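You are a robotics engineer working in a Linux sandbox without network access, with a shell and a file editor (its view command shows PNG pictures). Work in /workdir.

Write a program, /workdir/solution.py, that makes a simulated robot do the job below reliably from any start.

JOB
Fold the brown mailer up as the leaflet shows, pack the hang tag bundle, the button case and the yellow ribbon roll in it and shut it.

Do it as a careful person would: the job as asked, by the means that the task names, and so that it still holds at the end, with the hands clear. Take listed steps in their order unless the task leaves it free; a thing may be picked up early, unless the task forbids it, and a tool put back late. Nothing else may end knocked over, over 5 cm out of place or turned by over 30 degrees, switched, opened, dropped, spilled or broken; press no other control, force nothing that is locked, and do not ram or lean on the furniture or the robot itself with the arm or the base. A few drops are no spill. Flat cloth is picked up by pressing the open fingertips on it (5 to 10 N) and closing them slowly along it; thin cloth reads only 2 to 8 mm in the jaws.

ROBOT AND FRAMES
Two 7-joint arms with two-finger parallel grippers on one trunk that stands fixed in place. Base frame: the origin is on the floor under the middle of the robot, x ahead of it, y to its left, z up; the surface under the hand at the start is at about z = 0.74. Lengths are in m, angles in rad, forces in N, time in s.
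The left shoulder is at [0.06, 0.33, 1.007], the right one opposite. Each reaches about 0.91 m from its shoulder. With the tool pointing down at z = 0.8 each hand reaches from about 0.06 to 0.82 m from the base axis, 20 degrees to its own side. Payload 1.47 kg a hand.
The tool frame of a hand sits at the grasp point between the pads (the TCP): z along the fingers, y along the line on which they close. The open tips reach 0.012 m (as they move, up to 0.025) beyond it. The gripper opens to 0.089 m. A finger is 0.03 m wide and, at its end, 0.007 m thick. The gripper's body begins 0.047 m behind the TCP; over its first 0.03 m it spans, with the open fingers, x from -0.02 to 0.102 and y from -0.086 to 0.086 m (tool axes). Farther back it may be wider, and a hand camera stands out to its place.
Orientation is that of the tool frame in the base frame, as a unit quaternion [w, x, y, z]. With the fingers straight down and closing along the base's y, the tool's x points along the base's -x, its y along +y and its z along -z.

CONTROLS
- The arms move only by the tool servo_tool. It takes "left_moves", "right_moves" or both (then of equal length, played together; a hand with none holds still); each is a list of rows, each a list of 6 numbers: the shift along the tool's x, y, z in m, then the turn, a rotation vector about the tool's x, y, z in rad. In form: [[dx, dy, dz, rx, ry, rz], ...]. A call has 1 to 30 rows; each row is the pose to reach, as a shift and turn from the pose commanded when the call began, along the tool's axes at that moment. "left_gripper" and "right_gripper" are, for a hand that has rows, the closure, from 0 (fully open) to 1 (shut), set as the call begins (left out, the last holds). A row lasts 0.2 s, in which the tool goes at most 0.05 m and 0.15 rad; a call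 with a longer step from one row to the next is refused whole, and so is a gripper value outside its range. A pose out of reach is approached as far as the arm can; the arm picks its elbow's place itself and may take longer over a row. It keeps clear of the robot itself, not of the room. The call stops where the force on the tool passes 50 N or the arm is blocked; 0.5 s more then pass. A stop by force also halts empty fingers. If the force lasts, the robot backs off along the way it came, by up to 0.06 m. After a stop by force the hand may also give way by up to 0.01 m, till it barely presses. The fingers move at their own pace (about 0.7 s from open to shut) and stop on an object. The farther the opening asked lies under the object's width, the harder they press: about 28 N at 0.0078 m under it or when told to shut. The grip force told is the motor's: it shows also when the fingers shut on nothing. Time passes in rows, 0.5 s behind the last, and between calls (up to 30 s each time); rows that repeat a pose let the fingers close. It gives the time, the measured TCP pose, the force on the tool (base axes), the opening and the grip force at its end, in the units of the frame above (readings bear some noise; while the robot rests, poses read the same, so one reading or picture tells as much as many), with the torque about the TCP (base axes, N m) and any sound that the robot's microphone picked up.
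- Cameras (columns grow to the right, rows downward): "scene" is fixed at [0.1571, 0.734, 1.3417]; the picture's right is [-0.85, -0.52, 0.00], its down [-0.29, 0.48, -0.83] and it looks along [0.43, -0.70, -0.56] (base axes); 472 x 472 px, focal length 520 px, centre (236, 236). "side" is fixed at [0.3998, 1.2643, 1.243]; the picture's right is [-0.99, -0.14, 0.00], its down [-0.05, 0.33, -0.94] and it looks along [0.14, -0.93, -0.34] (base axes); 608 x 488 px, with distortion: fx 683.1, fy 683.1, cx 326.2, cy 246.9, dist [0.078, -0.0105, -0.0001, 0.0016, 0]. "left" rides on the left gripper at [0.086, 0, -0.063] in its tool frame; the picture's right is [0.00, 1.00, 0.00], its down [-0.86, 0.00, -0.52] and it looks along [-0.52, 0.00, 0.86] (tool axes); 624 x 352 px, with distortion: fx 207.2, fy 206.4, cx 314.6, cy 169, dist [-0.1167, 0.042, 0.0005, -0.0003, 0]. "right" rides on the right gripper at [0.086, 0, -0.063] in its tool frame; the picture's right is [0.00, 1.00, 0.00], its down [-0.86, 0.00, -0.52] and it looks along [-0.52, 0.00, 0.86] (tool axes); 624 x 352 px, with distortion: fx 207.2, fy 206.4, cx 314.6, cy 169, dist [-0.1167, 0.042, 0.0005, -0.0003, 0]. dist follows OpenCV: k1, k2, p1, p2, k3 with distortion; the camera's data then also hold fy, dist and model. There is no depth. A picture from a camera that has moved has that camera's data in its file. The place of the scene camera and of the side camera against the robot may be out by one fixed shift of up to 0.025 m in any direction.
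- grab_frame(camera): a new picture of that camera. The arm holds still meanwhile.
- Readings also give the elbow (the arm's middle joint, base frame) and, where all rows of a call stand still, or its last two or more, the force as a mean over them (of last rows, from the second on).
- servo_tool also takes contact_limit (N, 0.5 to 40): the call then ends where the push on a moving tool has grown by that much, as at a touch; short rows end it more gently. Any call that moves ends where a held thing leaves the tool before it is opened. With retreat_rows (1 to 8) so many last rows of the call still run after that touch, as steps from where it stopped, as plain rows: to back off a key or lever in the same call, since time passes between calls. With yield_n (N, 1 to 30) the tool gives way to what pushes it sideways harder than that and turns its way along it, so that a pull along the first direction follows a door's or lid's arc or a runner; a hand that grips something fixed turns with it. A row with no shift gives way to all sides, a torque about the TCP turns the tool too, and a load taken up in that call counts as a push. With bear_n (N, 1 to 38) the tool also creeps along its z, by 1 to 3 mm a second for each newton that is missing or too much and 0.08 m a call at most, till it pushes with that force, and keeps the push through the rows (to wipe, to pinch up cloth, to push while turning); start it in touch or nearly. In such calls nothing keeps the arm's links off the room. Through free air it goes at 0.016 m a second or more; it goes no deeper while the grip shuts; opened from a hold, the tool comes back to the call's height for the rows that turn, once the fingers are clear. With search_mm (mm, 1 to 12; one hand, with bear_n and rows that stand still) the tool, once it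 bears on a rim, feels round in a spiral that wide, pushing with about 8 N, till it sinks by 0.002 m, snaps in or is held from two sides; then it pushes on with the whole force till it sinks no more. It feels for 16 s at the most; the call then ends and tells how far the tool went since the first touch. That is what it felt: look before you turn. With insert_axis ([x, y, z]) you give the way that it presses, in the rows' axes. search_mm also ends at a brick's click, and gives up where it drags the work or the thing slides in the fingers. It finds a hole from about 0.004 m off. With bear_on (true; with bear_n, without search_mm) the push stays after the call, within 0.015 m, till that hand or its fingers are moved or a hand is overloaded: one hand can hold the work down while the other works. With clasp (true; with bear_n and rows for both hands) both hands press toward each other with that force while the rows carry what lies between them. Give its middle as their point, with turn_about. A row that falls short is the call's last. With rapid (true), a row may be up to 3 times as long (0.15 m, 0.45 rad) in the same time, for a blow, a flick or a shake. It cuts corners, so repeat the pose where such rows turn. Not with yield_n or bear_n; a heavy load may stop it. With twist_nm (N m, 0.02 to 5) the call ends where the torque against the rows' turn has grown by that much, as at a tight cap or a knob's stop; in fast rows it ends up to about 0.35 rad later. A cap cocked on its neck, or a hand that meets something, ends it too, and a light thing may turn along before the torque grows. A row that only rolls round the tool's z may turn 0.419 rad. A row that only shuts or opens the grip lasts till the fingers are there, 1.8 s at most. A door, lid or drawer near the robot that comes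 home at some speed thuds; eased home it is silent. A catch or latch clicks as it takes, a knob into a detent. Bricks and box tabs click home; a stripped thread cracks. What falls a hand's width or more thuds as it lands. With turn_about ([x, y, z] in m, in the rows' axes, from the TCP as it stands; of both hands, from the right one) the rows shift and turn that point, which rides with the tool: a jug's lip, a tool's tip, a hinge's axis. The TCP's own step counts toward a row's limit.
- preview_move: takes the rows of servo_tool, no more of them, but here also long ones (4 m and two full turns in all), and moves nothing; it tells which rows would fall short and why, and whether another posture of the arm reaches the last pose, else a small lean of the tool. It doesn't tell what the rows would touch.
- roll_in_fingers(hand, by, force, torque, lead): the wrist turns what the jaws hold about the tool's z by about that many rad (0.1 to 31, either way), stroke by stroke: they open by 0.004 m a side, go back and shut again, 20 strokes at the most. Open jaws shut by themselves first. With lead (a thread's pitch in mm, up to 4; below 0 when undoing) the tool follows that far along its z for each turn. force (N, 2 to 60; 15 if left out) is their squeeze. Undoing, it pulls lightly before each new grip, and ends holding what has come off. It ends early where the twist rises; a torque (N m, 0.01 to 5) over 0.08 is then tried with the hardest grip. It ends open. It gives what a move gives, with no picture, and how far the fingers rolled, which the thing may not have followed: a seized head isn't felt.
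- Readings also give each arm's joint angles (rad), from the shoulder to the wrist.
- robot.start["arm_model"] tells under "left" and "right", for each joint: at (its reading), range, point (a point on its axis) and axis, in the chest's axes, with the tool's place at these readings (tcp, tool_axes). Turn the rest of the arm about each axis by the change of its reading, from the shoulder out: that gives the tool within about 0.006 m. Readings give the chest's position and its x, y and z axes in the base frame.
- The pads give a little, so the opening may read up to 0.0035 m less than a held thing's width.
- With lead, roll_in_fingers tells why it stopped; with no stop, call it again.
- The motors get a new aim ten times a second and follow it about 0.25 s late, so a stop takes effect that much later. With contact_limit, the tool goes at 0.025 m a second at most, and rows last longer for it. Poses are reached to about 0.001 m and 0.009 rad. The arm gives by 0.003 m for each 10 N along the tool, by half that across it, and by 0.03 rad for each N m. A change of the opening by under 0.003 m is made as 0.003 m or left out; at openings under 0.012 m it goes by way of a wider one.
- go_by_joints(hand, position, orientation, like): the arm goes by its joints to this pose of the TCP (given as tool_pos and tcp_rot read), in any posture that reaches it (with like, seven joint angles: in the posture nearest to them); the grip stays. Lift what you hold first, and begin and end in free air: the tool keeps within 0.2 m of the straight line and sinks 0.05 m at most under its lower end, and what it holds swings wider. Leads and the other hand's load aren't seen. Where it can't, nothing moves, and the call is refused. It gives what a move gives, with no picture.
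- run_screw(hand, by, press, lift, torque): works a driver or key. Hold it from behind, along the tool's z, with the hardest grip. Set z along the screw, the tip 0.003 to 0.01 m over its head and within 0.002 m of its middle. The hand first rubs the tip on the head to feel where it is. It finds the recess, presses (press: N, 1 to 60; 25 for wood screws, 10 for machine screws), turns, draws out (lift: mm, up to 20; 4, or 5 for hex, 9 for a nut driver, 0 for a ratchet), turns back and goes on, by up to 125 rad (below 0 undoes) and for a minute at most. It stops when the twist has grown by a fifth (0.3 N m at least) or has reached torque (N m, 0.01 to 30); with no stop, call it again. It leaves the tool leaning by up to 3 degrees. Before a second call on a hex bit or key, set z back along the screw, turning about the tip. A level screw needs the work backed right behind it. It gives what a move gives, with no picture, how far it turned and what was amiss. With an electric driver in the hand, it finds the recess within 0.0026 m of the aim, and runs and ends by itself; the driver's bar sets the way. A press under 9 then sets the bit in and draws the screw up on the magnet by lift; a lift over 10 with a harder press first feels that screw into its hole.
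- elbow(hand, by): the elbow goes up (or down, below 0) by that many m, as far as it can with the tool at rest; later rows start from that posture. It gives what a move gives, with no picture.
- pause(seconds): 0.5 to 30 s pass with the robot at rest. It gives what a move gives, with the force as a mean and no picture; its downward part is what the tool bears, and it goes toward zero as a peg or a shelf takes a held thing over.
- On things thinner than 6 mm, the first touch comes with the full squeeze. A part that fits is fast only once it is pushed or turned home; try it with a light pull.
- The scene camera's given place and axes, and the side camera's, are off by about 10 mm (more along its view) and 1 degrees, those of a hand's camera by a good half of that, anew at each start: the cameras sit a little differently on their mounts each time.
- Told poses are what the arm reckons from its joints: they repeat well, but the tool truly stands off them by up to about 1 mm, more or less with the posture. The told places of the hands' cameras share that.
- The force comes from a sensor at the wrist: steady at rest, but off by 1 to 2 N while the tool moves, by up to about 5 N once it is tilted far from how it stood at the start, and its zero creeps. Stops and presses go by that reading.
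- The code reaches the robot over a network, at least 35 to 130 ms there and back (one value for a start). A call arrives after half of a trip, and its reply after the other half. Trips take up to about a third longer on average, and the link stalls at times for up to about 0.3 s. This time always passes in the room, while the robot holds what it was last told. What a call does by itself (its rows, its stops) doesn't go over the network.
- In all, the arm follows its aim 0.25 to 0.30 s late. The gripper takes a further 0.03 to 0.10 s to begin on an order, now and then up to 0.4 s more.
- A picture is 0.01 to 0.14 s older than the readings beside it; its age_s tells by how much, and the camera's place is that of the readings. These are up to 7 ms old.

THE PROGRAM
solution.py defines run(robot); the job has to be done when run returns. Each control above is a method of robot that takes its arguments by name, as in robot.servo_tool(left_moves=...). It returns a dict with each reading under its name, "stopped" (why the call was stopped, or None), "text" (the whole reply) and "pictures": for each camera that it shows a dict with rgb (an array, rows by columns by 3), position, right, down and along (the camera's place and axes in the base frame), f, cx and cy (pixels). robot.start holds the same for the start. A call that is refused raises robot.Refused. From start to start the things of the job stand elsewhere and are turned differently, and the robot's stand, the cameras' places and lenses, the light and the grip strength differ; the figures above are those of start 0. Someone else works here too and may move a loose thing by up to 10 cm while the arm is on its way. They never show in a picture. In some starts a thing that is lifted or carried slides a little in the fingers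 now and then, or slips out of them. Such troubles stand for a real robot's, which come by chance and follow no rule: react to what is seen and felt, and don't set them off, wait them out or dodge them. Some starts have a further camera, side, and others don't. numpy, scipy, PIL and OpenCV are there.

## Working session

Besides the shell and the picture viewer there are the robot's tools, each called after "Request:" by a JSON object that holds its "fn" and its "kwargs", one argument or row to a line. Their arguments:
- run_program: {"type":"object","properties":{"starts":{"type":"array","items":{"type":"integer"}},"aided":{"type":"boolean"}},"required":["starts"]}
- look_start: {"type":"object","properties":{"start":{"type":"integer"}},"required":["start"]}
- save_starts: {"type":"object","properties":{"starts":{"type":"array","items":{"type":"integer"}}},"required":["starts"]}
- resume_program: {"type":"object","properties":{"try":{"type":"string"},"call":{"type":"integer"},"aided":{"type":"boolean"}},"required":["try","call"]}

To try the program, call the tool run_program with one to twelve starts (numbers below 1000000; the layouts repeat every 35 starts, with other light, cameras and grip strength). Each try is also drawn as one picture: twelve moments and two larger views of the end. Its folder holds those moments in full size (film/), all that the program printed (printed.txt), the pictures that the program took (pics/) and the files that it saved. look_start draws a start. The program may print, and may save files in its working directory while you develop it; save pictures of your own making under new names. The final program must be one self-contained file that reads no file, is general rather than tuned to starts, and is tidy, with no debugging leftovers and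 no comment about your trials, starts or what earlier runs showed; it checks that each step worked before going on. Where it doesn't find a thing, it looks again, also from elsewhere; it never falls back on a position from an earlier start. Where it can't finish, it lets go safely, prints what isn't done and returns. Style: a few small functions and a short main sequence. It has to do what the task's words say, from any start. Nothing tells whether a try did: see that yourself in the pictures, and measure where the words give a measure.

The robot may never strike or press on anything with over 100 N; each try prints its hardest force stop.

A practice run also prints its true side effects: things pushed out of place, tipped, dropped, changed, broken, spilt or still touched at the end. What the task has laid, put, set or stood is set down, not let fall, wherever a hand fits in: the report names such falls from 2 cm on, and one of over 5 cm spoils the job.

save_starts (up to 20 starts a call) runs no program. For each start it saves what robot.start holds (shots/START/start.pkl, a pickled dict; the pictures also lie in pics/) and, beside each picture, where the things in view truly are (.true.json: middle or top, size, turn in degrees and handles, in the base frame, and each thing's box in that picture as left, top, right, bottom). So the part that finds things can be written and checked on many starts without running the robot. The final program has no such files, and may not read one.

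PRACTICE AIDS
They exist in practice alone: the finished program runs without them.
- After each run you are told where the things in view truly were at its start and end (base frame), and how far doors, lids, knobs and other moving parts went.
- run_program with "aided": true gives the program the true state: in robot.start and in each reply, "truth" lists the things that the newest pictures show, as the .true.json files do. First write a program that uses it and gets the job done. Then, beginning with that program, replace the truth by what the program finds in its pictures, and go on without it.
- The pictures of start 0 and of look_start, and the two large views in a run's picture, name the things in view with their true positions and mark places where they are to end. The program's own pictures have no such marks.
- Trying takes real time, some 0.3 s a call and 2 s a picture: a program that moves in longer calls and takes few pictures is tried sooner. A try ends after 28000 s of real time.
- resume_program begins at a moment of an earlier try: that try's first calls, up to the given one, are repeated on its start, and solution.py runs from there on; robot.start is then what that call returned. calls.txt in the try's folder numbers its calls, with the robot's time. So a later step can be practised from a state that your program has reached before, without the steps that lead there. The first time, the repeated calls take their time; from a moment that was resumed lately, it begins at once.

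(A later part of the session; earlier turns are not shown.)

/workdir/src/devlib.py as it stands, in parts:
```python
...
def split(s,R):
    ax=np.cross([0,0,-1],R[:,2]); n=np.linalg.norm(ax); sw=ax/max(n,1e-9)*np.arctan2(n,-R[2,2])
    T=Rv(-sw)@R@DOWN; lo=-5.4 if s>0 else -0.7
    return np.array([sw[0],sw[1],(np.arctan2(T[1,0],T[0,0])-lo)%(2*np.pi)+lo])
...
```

View /workdir/view/ends085.png

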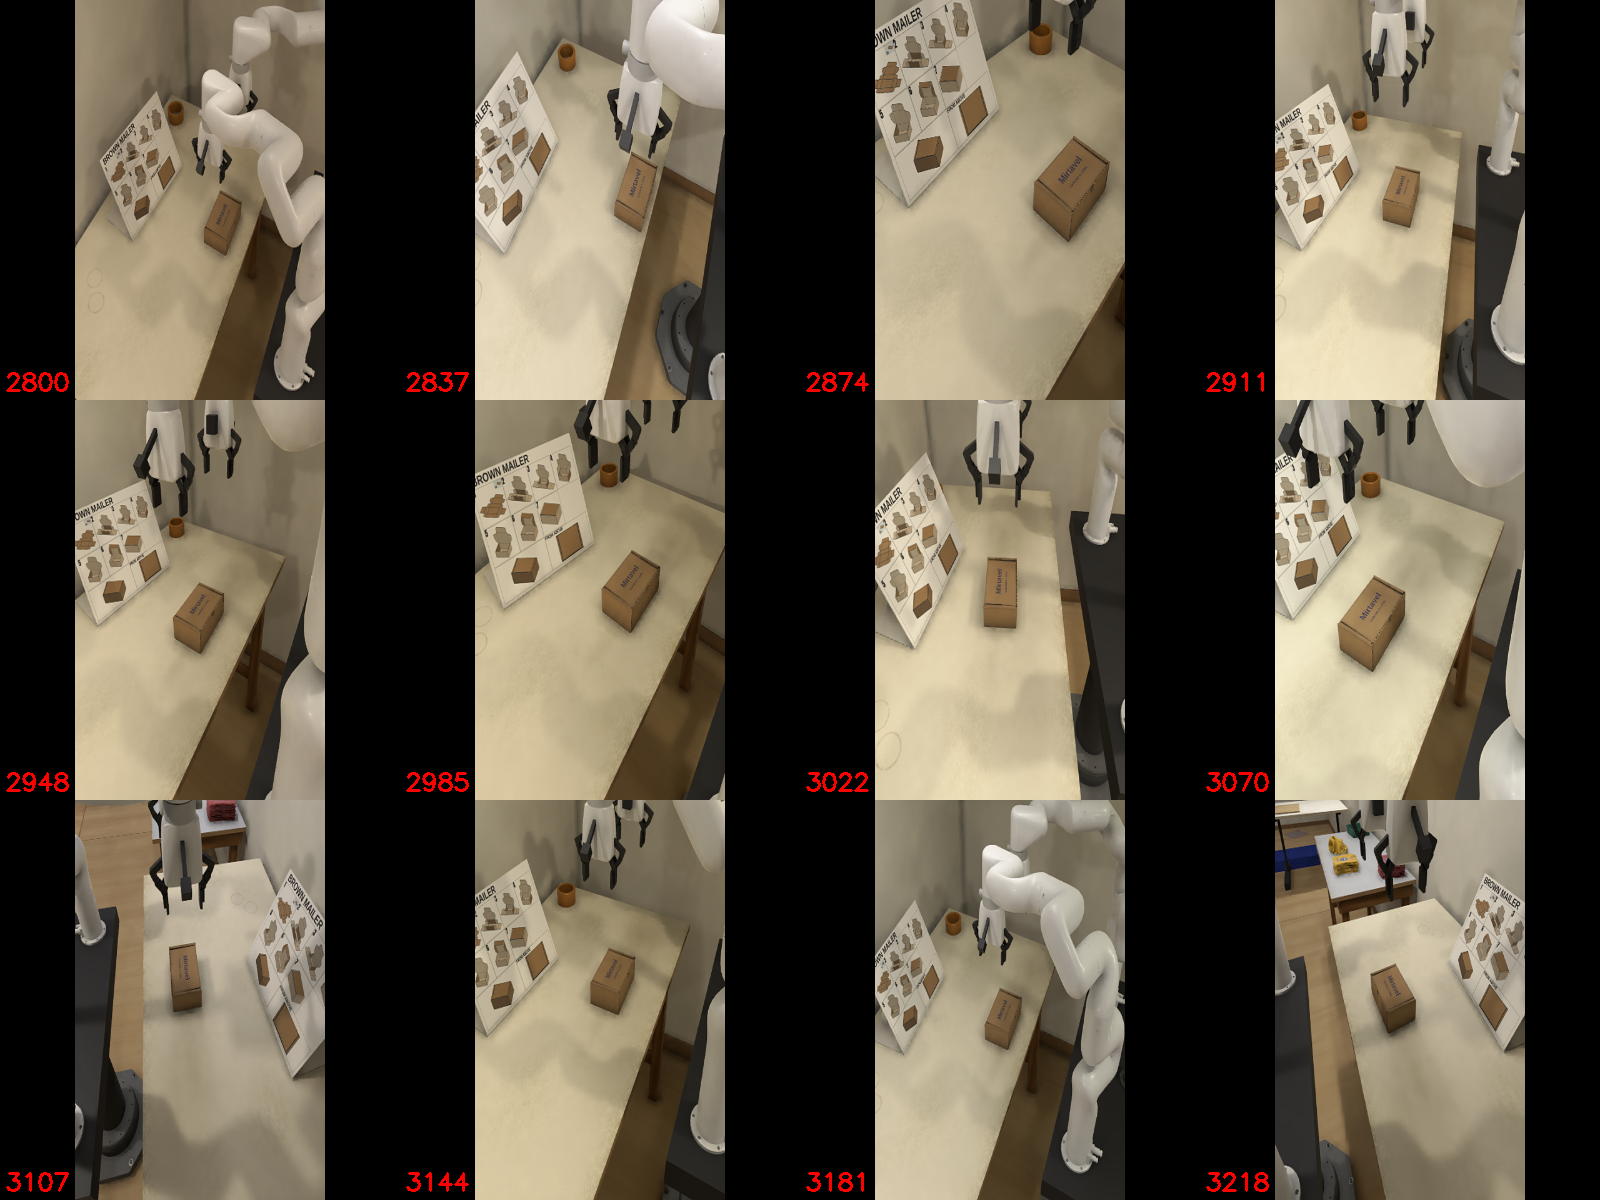

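```bash
cd /workdir; cat > tools/calls_sheet.py <<'E'
import glob,cv2,numpy as np,os,sys
run=sys.argv[1]; ims=[]
for a in sys.argv[2:]:
    d,lo,hi=map(int,a.split(':'))
    fs=[f for f in sorted(glob.glob(f'/workdir/runs/{run}_start{d}/pics/*.png')) if not os.path.basename(f).startswith('000')]
    g=[int(l.split()[0]) for l in open(f'/workdir/runs/{run}_start{d}/calls.txt') if 'grab_frame' in l]
    for f,c in zip(fs,g):
        if lo<=c<=hi:
            im=cv2.resize(cv2.imread(f),(352,198),interpolation=cv2.INTER_AREA)
            cv2.putText(im,f'{d} call {c} '+os.path.basename(f)[4:-4],(4,16),0,0.5,(0,0,255),2); ims.append(im)
    ims+=[np.zeros_like(ims[0])]*(-len(ims)%5)
cv2.imwrite('/workdir/view/a.png',np.vstack([np.hstack(ims[i:i+5]) for i in range(0,len(ims),5)]))
E
python3 tools/calls_sheet.py 085 2800:337:418 2911:321:403; cp view/a.png view/b.png; python3 tools/calls_sheet.py 085 3107:281:339 3218:330:365 3070:249:281; cp view/a.png view/c.png;  python3 tools/calls_sheet.py 085 3070:11:70
```

```text
(no output)
```

View /workdir/view/b.png

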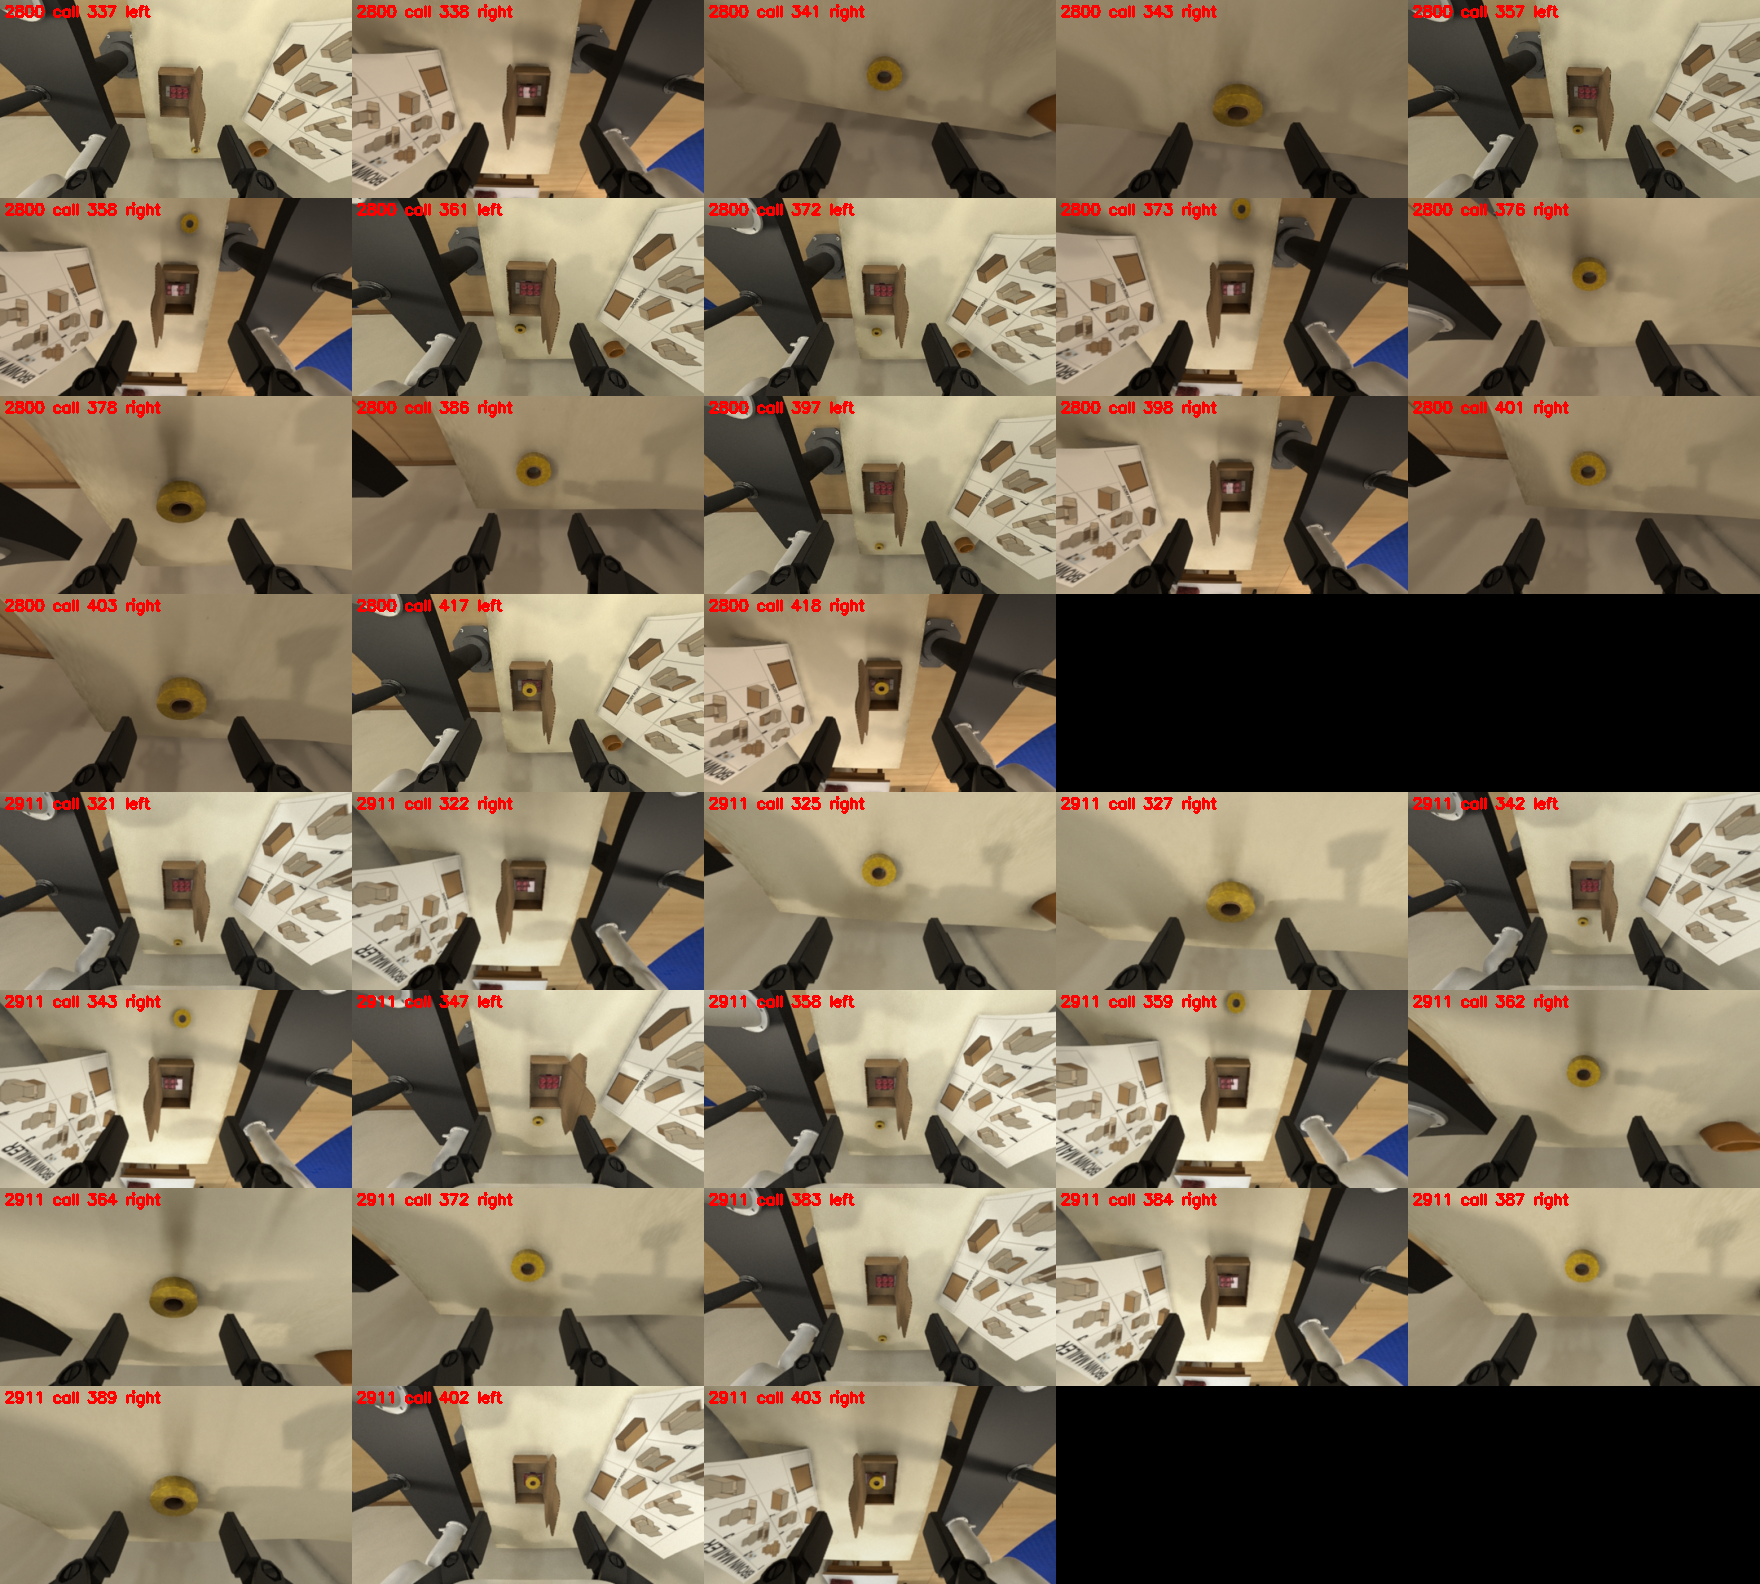

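View /workdir/view/c.png

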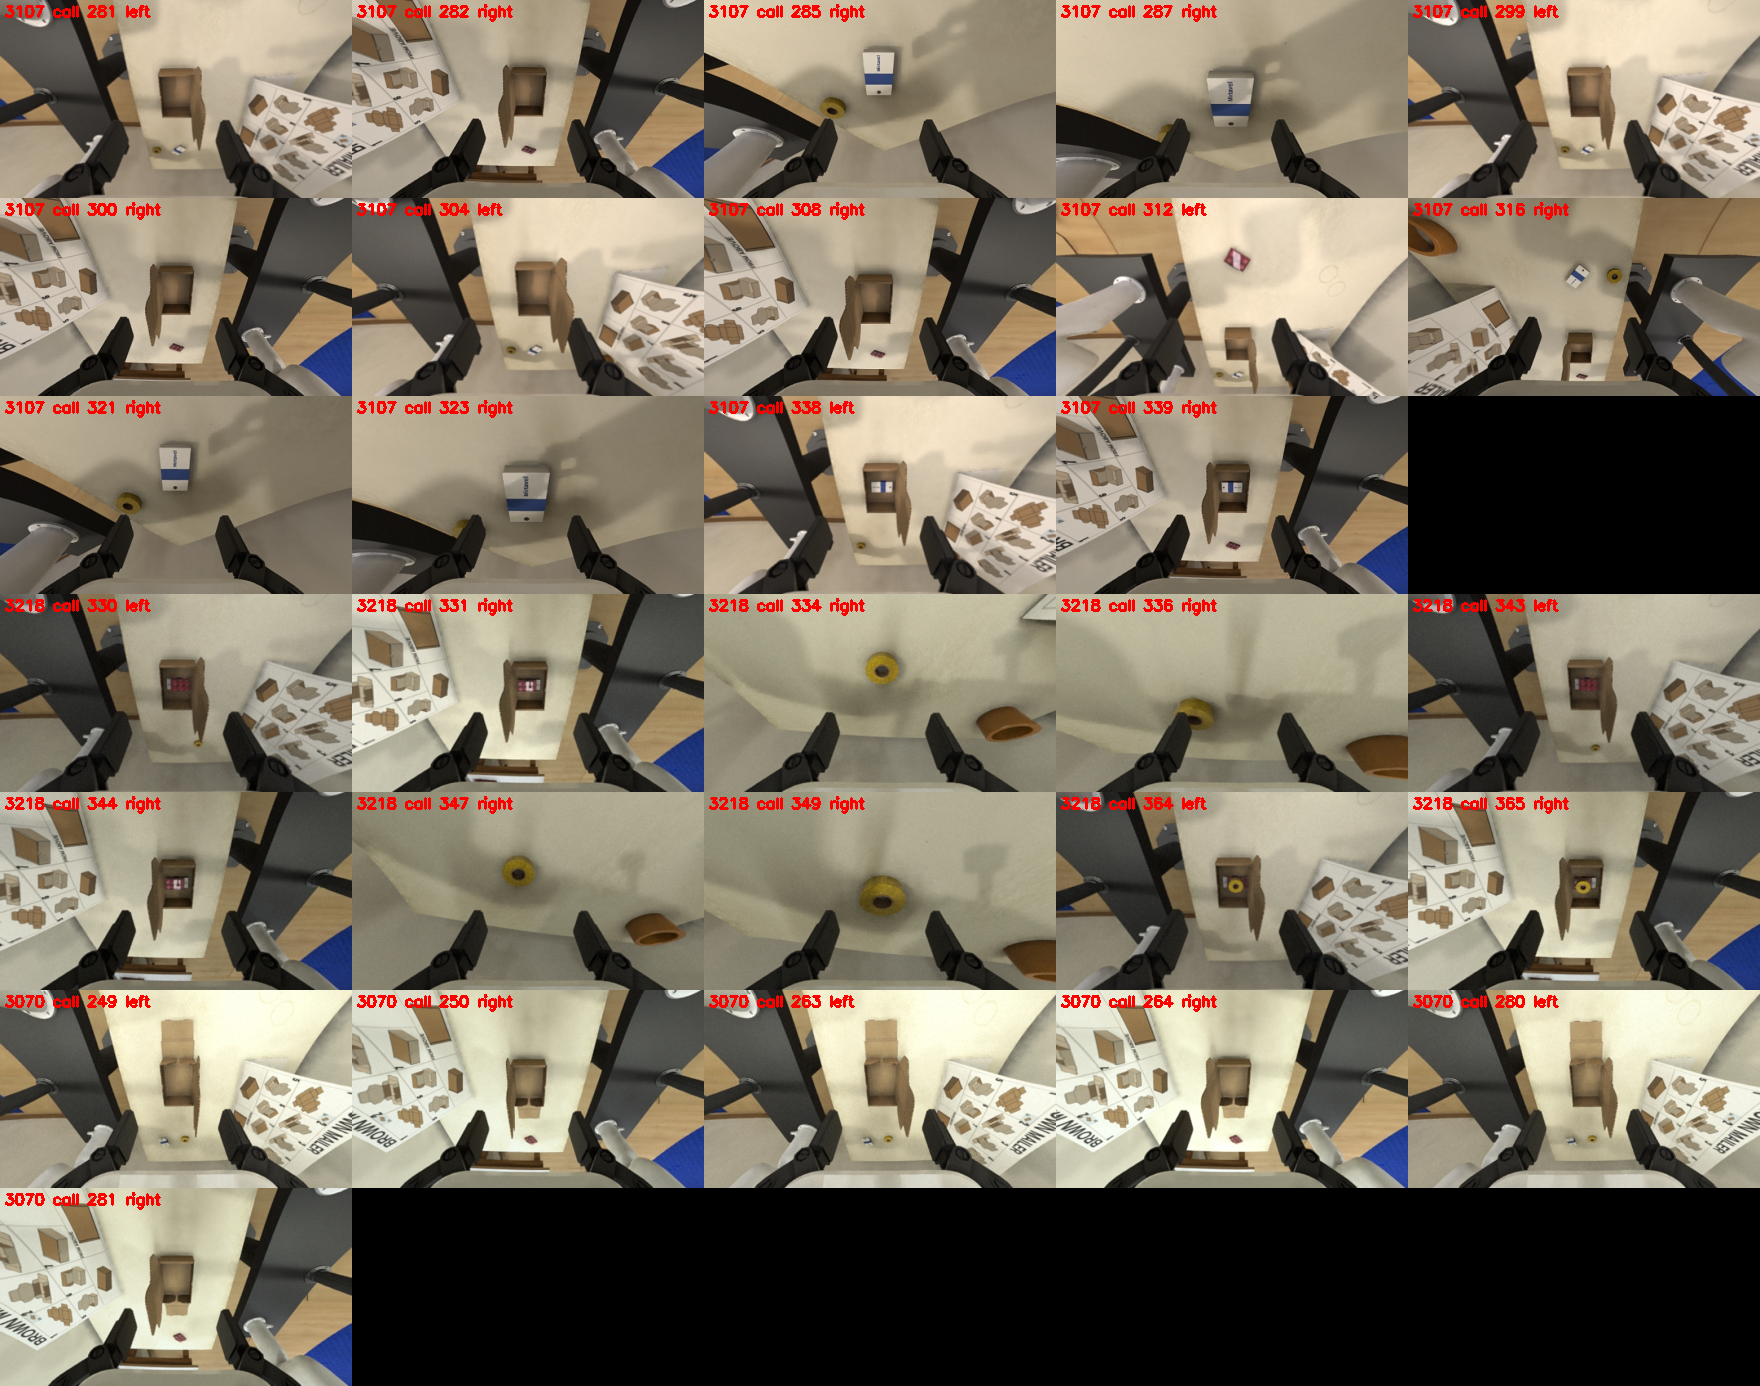

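View /workdir/view/a.png

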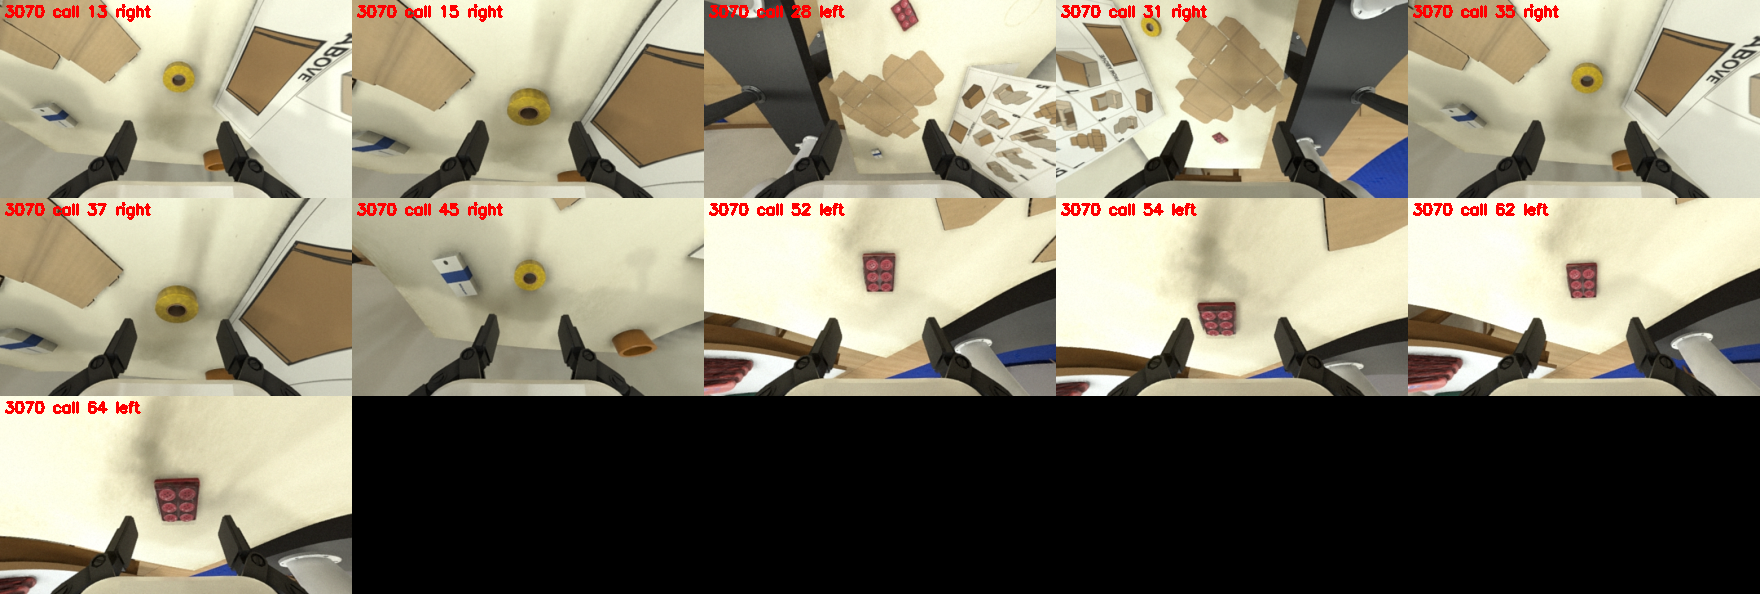

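```bash
cd /workdir; grep -n "click" parts/*.py; ls runs | awk -F_ '{print $1}' | sort -u | tail -14 | tr '\n' ' '; echo; f=$(ls runs/080_*/log.txt | head -1); echo $f; grep -n -i "click" $f | cut -c1-260 | head -20; sed -n 1,80p parts/dev.py
```

```text
parts/1_base.py:145:        self.clicks = 0
parts/1_base.py:153:        self.clicks += str(reply.get('heard')).count('click')
parts/5_fold.py:335:    """Tuck a side wall in till its two tabs click, while the other hand props the back wall if need be."""
parts/5_fold.py:336:    clicks = arms.clicks
parts/5_fold.py:346:        if arms.clicks >= clicks + 2:
parts/5_fold.py:349:    raise Trouble(f'the {HAND[side]} wall did not click home')
072 073 074 075 076 077 078 079 080 081 082 083 084 085 
runs/080_start1506/log.txt
101:   heard click, click


# ======================= development harness =======================
import sys as _sys, pickle as _pickle, time as _time
np.set_printoptions(suppress=True,precision=1,linewidth=220)
_SH={'front wall':'F','back wall':'B','left front ear':'eLF','right front ear':'eRF','left back ear':'eLB','right back ear':'eRB','left outer wall':'Lo','left wall top':'Lt','left inner wall':'Li','right outer wall':'Ro','right wall top':'Rt','right inner wall':'Ri','lid':'lid','tuck flap':'tuck','left lid wing':'wL','right lid wing':'wR'}
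_D=dict(T={},fresh={},n=0,job=None,log=[],looks=[],pics=[],states=[],seen={})
def _note(r):
    t=r.get('truth',[]); t=t['things'] if isinstance(t,dict) else t
    _D['fresh']={x['name']:x for x in t}; _D['T'].update(_D['fresh']); _D['seen'].update(_D['fresh'])
def _true(T):
    m=T.get('brown mailer')
    if not m: return None
    yaw=m['yaw']; P=[T.get(f'brown mailer {k} outer wall') for k in('left','right')]
    if all(P): yaw=bearing(np.array(P[1]['pivot'])-P[0]['pivot'])
    return Mailer(m['centre'][0]*1e3,m['centre'][1]*1e3,yaw),{n[13:]:t['now'] for n,t in T.items() if 'now' in t and n.startswith('brown')}
def _L(*a): _D['log'].append(' '.join(map(str,a)))
def _P(*a): _L(*a); print(*a)
_call=Arms.call
def _dcall(self,control,**k):
    r=_call(self,control,**k); _D['n']+=1; _note(r)
    if control=='grab_frame': _D['pics'].append((k['camera'],r['pictures'][k['camera']],self.pose(1 if k['camera']=='right' else -1)))
    if r.get('stopped') or 'out of reach' in r['text']: _L('   !',control,r.get('stopped'),*[l[:300] for l in r['text'].split('\n') if 'out of reach' in l])
    if control=='go_by_joints': _L('   swing',k['hand'],np.round(r[k['hand']+'_joint angles'],1),r['clock'])
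    if r.get('heard'): _L('   heard',r['heard'])
    return r
Arms.call=_dcall
_move=Arms.move
def _dmove(self,*a,**k):
    f=_sys._getframe(1)
    while f.f_code.co_name in('grip','enter'): f=f.f_back
    try: return _move(self,*a,**k)
    finally:
        b=_D['job'].box or Mailer(0,0,0); T=_D['fresh']; t=_true(T); s=''
        for h in HAND:
            p,R=self.pose(h); q=b.turn.T@(p+R@tip(self.width(h))-b.place); J=np.abs(self.reading[HAND[h]+'_joint angles'])
            if q[2]<250: s+=f" {HAND[h][0]}{np.round(q).astype(int)}F{b.turn.T@self.reading[HAND[h]+'_wrist_force']}w{self.width(h):.0f}"
            if J[[0,2,3,4,6]].max()>2.95 or J[1]>1.95: s+=f" J{HAND[h][0]}{np.round(self.reading[HAND[h]+'_joint angles'],1)}"
        if t: s+=f" m{np.round(b.turn.T@(t[0].place-b.place))[:2].astype(int)}y{wrap(t[0].yaw-b.yaw):.0f}t{T['brown mailer']['tilt']} "+' '.join(f"{_SH[n]}{v:.0f}" for n,v in sorted(t[1].items()) if abs(v-b.folds[n])>2.5)
        if 'THINGS' in f.f_code.co_names or f.f_code.co_name in('over',): 
            n=f.f_locals.get('name'); x=T.get(n)
            if x: s+=f" @{np.round(np.array(x['centre'])*1e3-TABLE).astype(int)}y{x['yaw']:.0f}t{x['tilt']}"
        if f.f_code.co_name!='withdraw' or ' J' in s: _L(f"#{_D['n']} {f.f_code.co_name}:{f.f_lineno}{s}")
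Arms.move=_dmove
_init=Job.__init__
def _dinit(self,robot):
    _init(self,robot); _D['job']=self; _note(robot.start)
    if RESUME:
        self.box=Mailer(*RESUME['box']); self.edge=RESUME['edge']; self.packed=RESUME['packed']
        self.things={n:(np.array(f[0]),f[1]) if f else None for n,f in RESUME['things'].items()}
        for s in HAND: self.mounts[s][:]=RESUME['mounts'][s]; self.card_colours[s][:]=RESUME.get('cc',{}).get(s,(0.2,0.34))
Job.__init__=_dinit
def _report(self,tag,prior,folds,views):
    t=_true(_D['seen']); b=self.box
    _D['looks'].append(dict(tag=tag,prior=prior and (*prior.place[:2],prior.yaw,prior.folds),folds=folds,edge=self.edge,mounts={s:m.copy() for s,m in self.mounts.items()},pics=_D['pics'][-(4 if tag=='survey' else 2):],truth=dict(_D['seen'])))
    if not b: return
    s=f"  {tag} ({b.place[0]:.0f},{b.place[1]:.0f},{b.yaw:.0f})"+(f" o{overlap(b,views):.2f}" if views else '')
    if t:
        s+=f" err{(b.place-t[0].place)[:2]}{wrap(b.yaw-t[0].yaw):.1f} "+' '.join(f"{_SH[n]}{b.folds[n]:.0f}/{v:.0f}" for n,v in t[1].items() if abs(v-b.folds[n])>4 or n in(folds or {}))
        if OVERRIDE and (tag!='survey'): self.box=Mailer(*t[0].place[:2],t[0].yaw,{**(prior.folds if prior else {}),**(folds or {}),**t[1]})
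    else: s+=' '+' '.join(f"{_SH[n]}{b.folds[n]:.0f}" for n in folds or {})
    _L(s)
_look=Job.look
def _dlook(self,folds=None,in_doubt=False):
    prior=self.box; self.arms.withdraw(self.box.place); _D['seen']={}; v=None
    try: v=_look(self,folds,in_doubt)
    except Trouble as e:
        _P('  LOOK FAILED',e)
        if not OVERRIDE: raise
        v=self.card_views()
    finally: _report(self,'look',prior,folds,v)
    return v
Job.look=_dlook
_survey=Job.survey
def _dsurvey(self):
    try: _survey(self)
    finally:
        _report(self,'survey',None,None,None); _L(f'  edge {self.edge}',*self.mounts.values(),*[f"{n[:3]}{f[0][:2]}{f[1]:.0f}" if f else '-' for n,f in self.things.items()])
Job.survey=_dsurvey
_tinit=Trouble.__init__
```

```bash
cd /workdir; python3 - <<'E'
import glob,re,collections
C=collections.Counter()
for f in sorted(glob.glob('runs/0[678]*/log.txt')):
    L=open(f).read().split('\n'); seq=[]
    for i,l in enumerate(L):
        if 'heard' in l and 'click' in l:
            nxt=next((m for m in L[i+1:] if m.startswith('#')),'')
            fn=re.match(r'#\d+ (\w+)',nxt); seq.append((fn and fn.group(1),l.count('click')))
            C[seq[-1]]+=1
    n=sum('press_side_home' in l for l in L)//4
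    if seq: print(f[5:18],n,seq)
print(C)
E
```

```text
060_start17/l 3 [('press_side_home', 2), ('tuck_in_side', 2)]
060_start18/l 4 [('press_side_home', 2), ('tuck_in_side', 2)]
060_start19/l 3 [('press_side_home', 2), ('tuck_in_side', 2)]
060_start20/l 4 [('press_side_home', 2), ('tuck_in_side', 2)]
060_start21/l 3 [('press_side_home', 2), ('press_side_home', 2)]
060_start22/l 3 [('press_side_home', 2), ('press_side_home', 2)]
060_start25/l 3 [('press_side_home', 2), ('press_side_home', 2)]
060_start26/l 3 [('press_side_home', 2), ('tuck_in_side', 2)]
060_start28/l 4 [('press_side_home', 2), ('press_side_home', 2)]
060_start29/l 3 [('press_side_home', 2), ('press_side_home', 2)]
060_start31/l 3 [('press_side_home', 2), ('tuck_in_side', 2)]
060_start34/l 3 [('press_side_home', 2), ('tuck_in_side', 2)]
080_start1506 2 [('press_side_home', 2)]
081_start2211 3 [('press_side_home', 2), ('press_side_home', 2)]
082_start2174 1 [('tuck_in_side', 2)]
Counter({('press_side_home', 2): 20, ('tuck_in_side', 2): 8})
```

```bash
cd /workdir; cmp solution.py runs/085_start3218/solution.py && cmp solution.py runs/084_start2359/solution.py && echo identical; grep -nE "open\(|pickle|truth|imwrite|imread|np\.(load|save)|sleep|print\(|TODO|debug" solution.py; grep -nE "^\s*#" solution.py; sed -n 1,30p solution.py
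```

```text
identical
1375:            print(f'Gave up: {trouble}. Not done: {"; ".join(step[0] for step in STEPS[n:])}.')
1380:    print('The mailer is folded, packed and shut.')
35:# ------------------------------------------------------------------ geometry
97:# -------------------------------------------------------------------- motion
271:# ---------------------------------------------------------- the mailer's shape
344:# -------------------------------------------------------------------- vision
346:# name: (width across the jaws, area of its colour in mm2, bounds of its redness, bounds of its yellowness)
456:        # Of the tag bundle it is the band that shows, which runs across it.
604:# ------------------------------------------------------- handling the things
793:# ------------------------------------------------------------ moving the mailer
912:# -------------------------------------------------------- front and back walls
1008:# ---------------------------------------------------------- ears and side walls
1065:    # The shoulder is turned round first, or the hand would dip on its way to the side.
1153:        # The wall unrolls and would cling to jaws that are not wide open.
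1159:        # Only now that the walls stand square can the first one sink all the way.
1163:# ---------------------------------------------------------------------- the lid
1257:    # With the elbows high the wrists would straighten and flip half way through the fold.
1314:# --------------------------------------------------------------- main sequence
1332:# what is done, how, and the angles at which the creases should then rest
"""Fold a roll-end mailer, pack three things in it and shut it.

Lengths are in mm, angles in degrees and heights count from the table top.
Side -1 is left and +1 is right. A pose is a pair (place, rotation matrix).
The mailer's own frame lies on the table under the middle of its base, with y
toward the lid and x toward the right wall.
"""
from contextlib import suppress
from functools import partial
from itertools import product

import cv2
import numpy as np
from scipy.ndimage import map_coordinates
from scipy.optimize import least_squares
from scipy.spatial.transform import Rotation

HAND = {-1: 'left', 1: 'right'}
X, Y, Z = np.eye(3)
TABLE = 740 * Z
OPEN = 89
SAFE_HEIGHT = 270
TRIES = 4
SURVEY_POSTURE = [0.47, -0.45, 0, 2.15, 0, 1.45, -2.67]
WATCH_POSTURE = [0.41, -0.02, 0, 1.69, 0, 1.48, 1.99]
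SHOULDER_POSTURE = [-2.1, 0, 2.5, 1.69, 0, 1.48, 1.99]
SIDE_POSTURE = [-2.1, 1.1, 2.1, 2.7, -0.2, 0.3, 0.4]
WING_POSTURE = [1.88, -1.6, -1.24, 1.97, -0.9, 1.3, -0.86]
```

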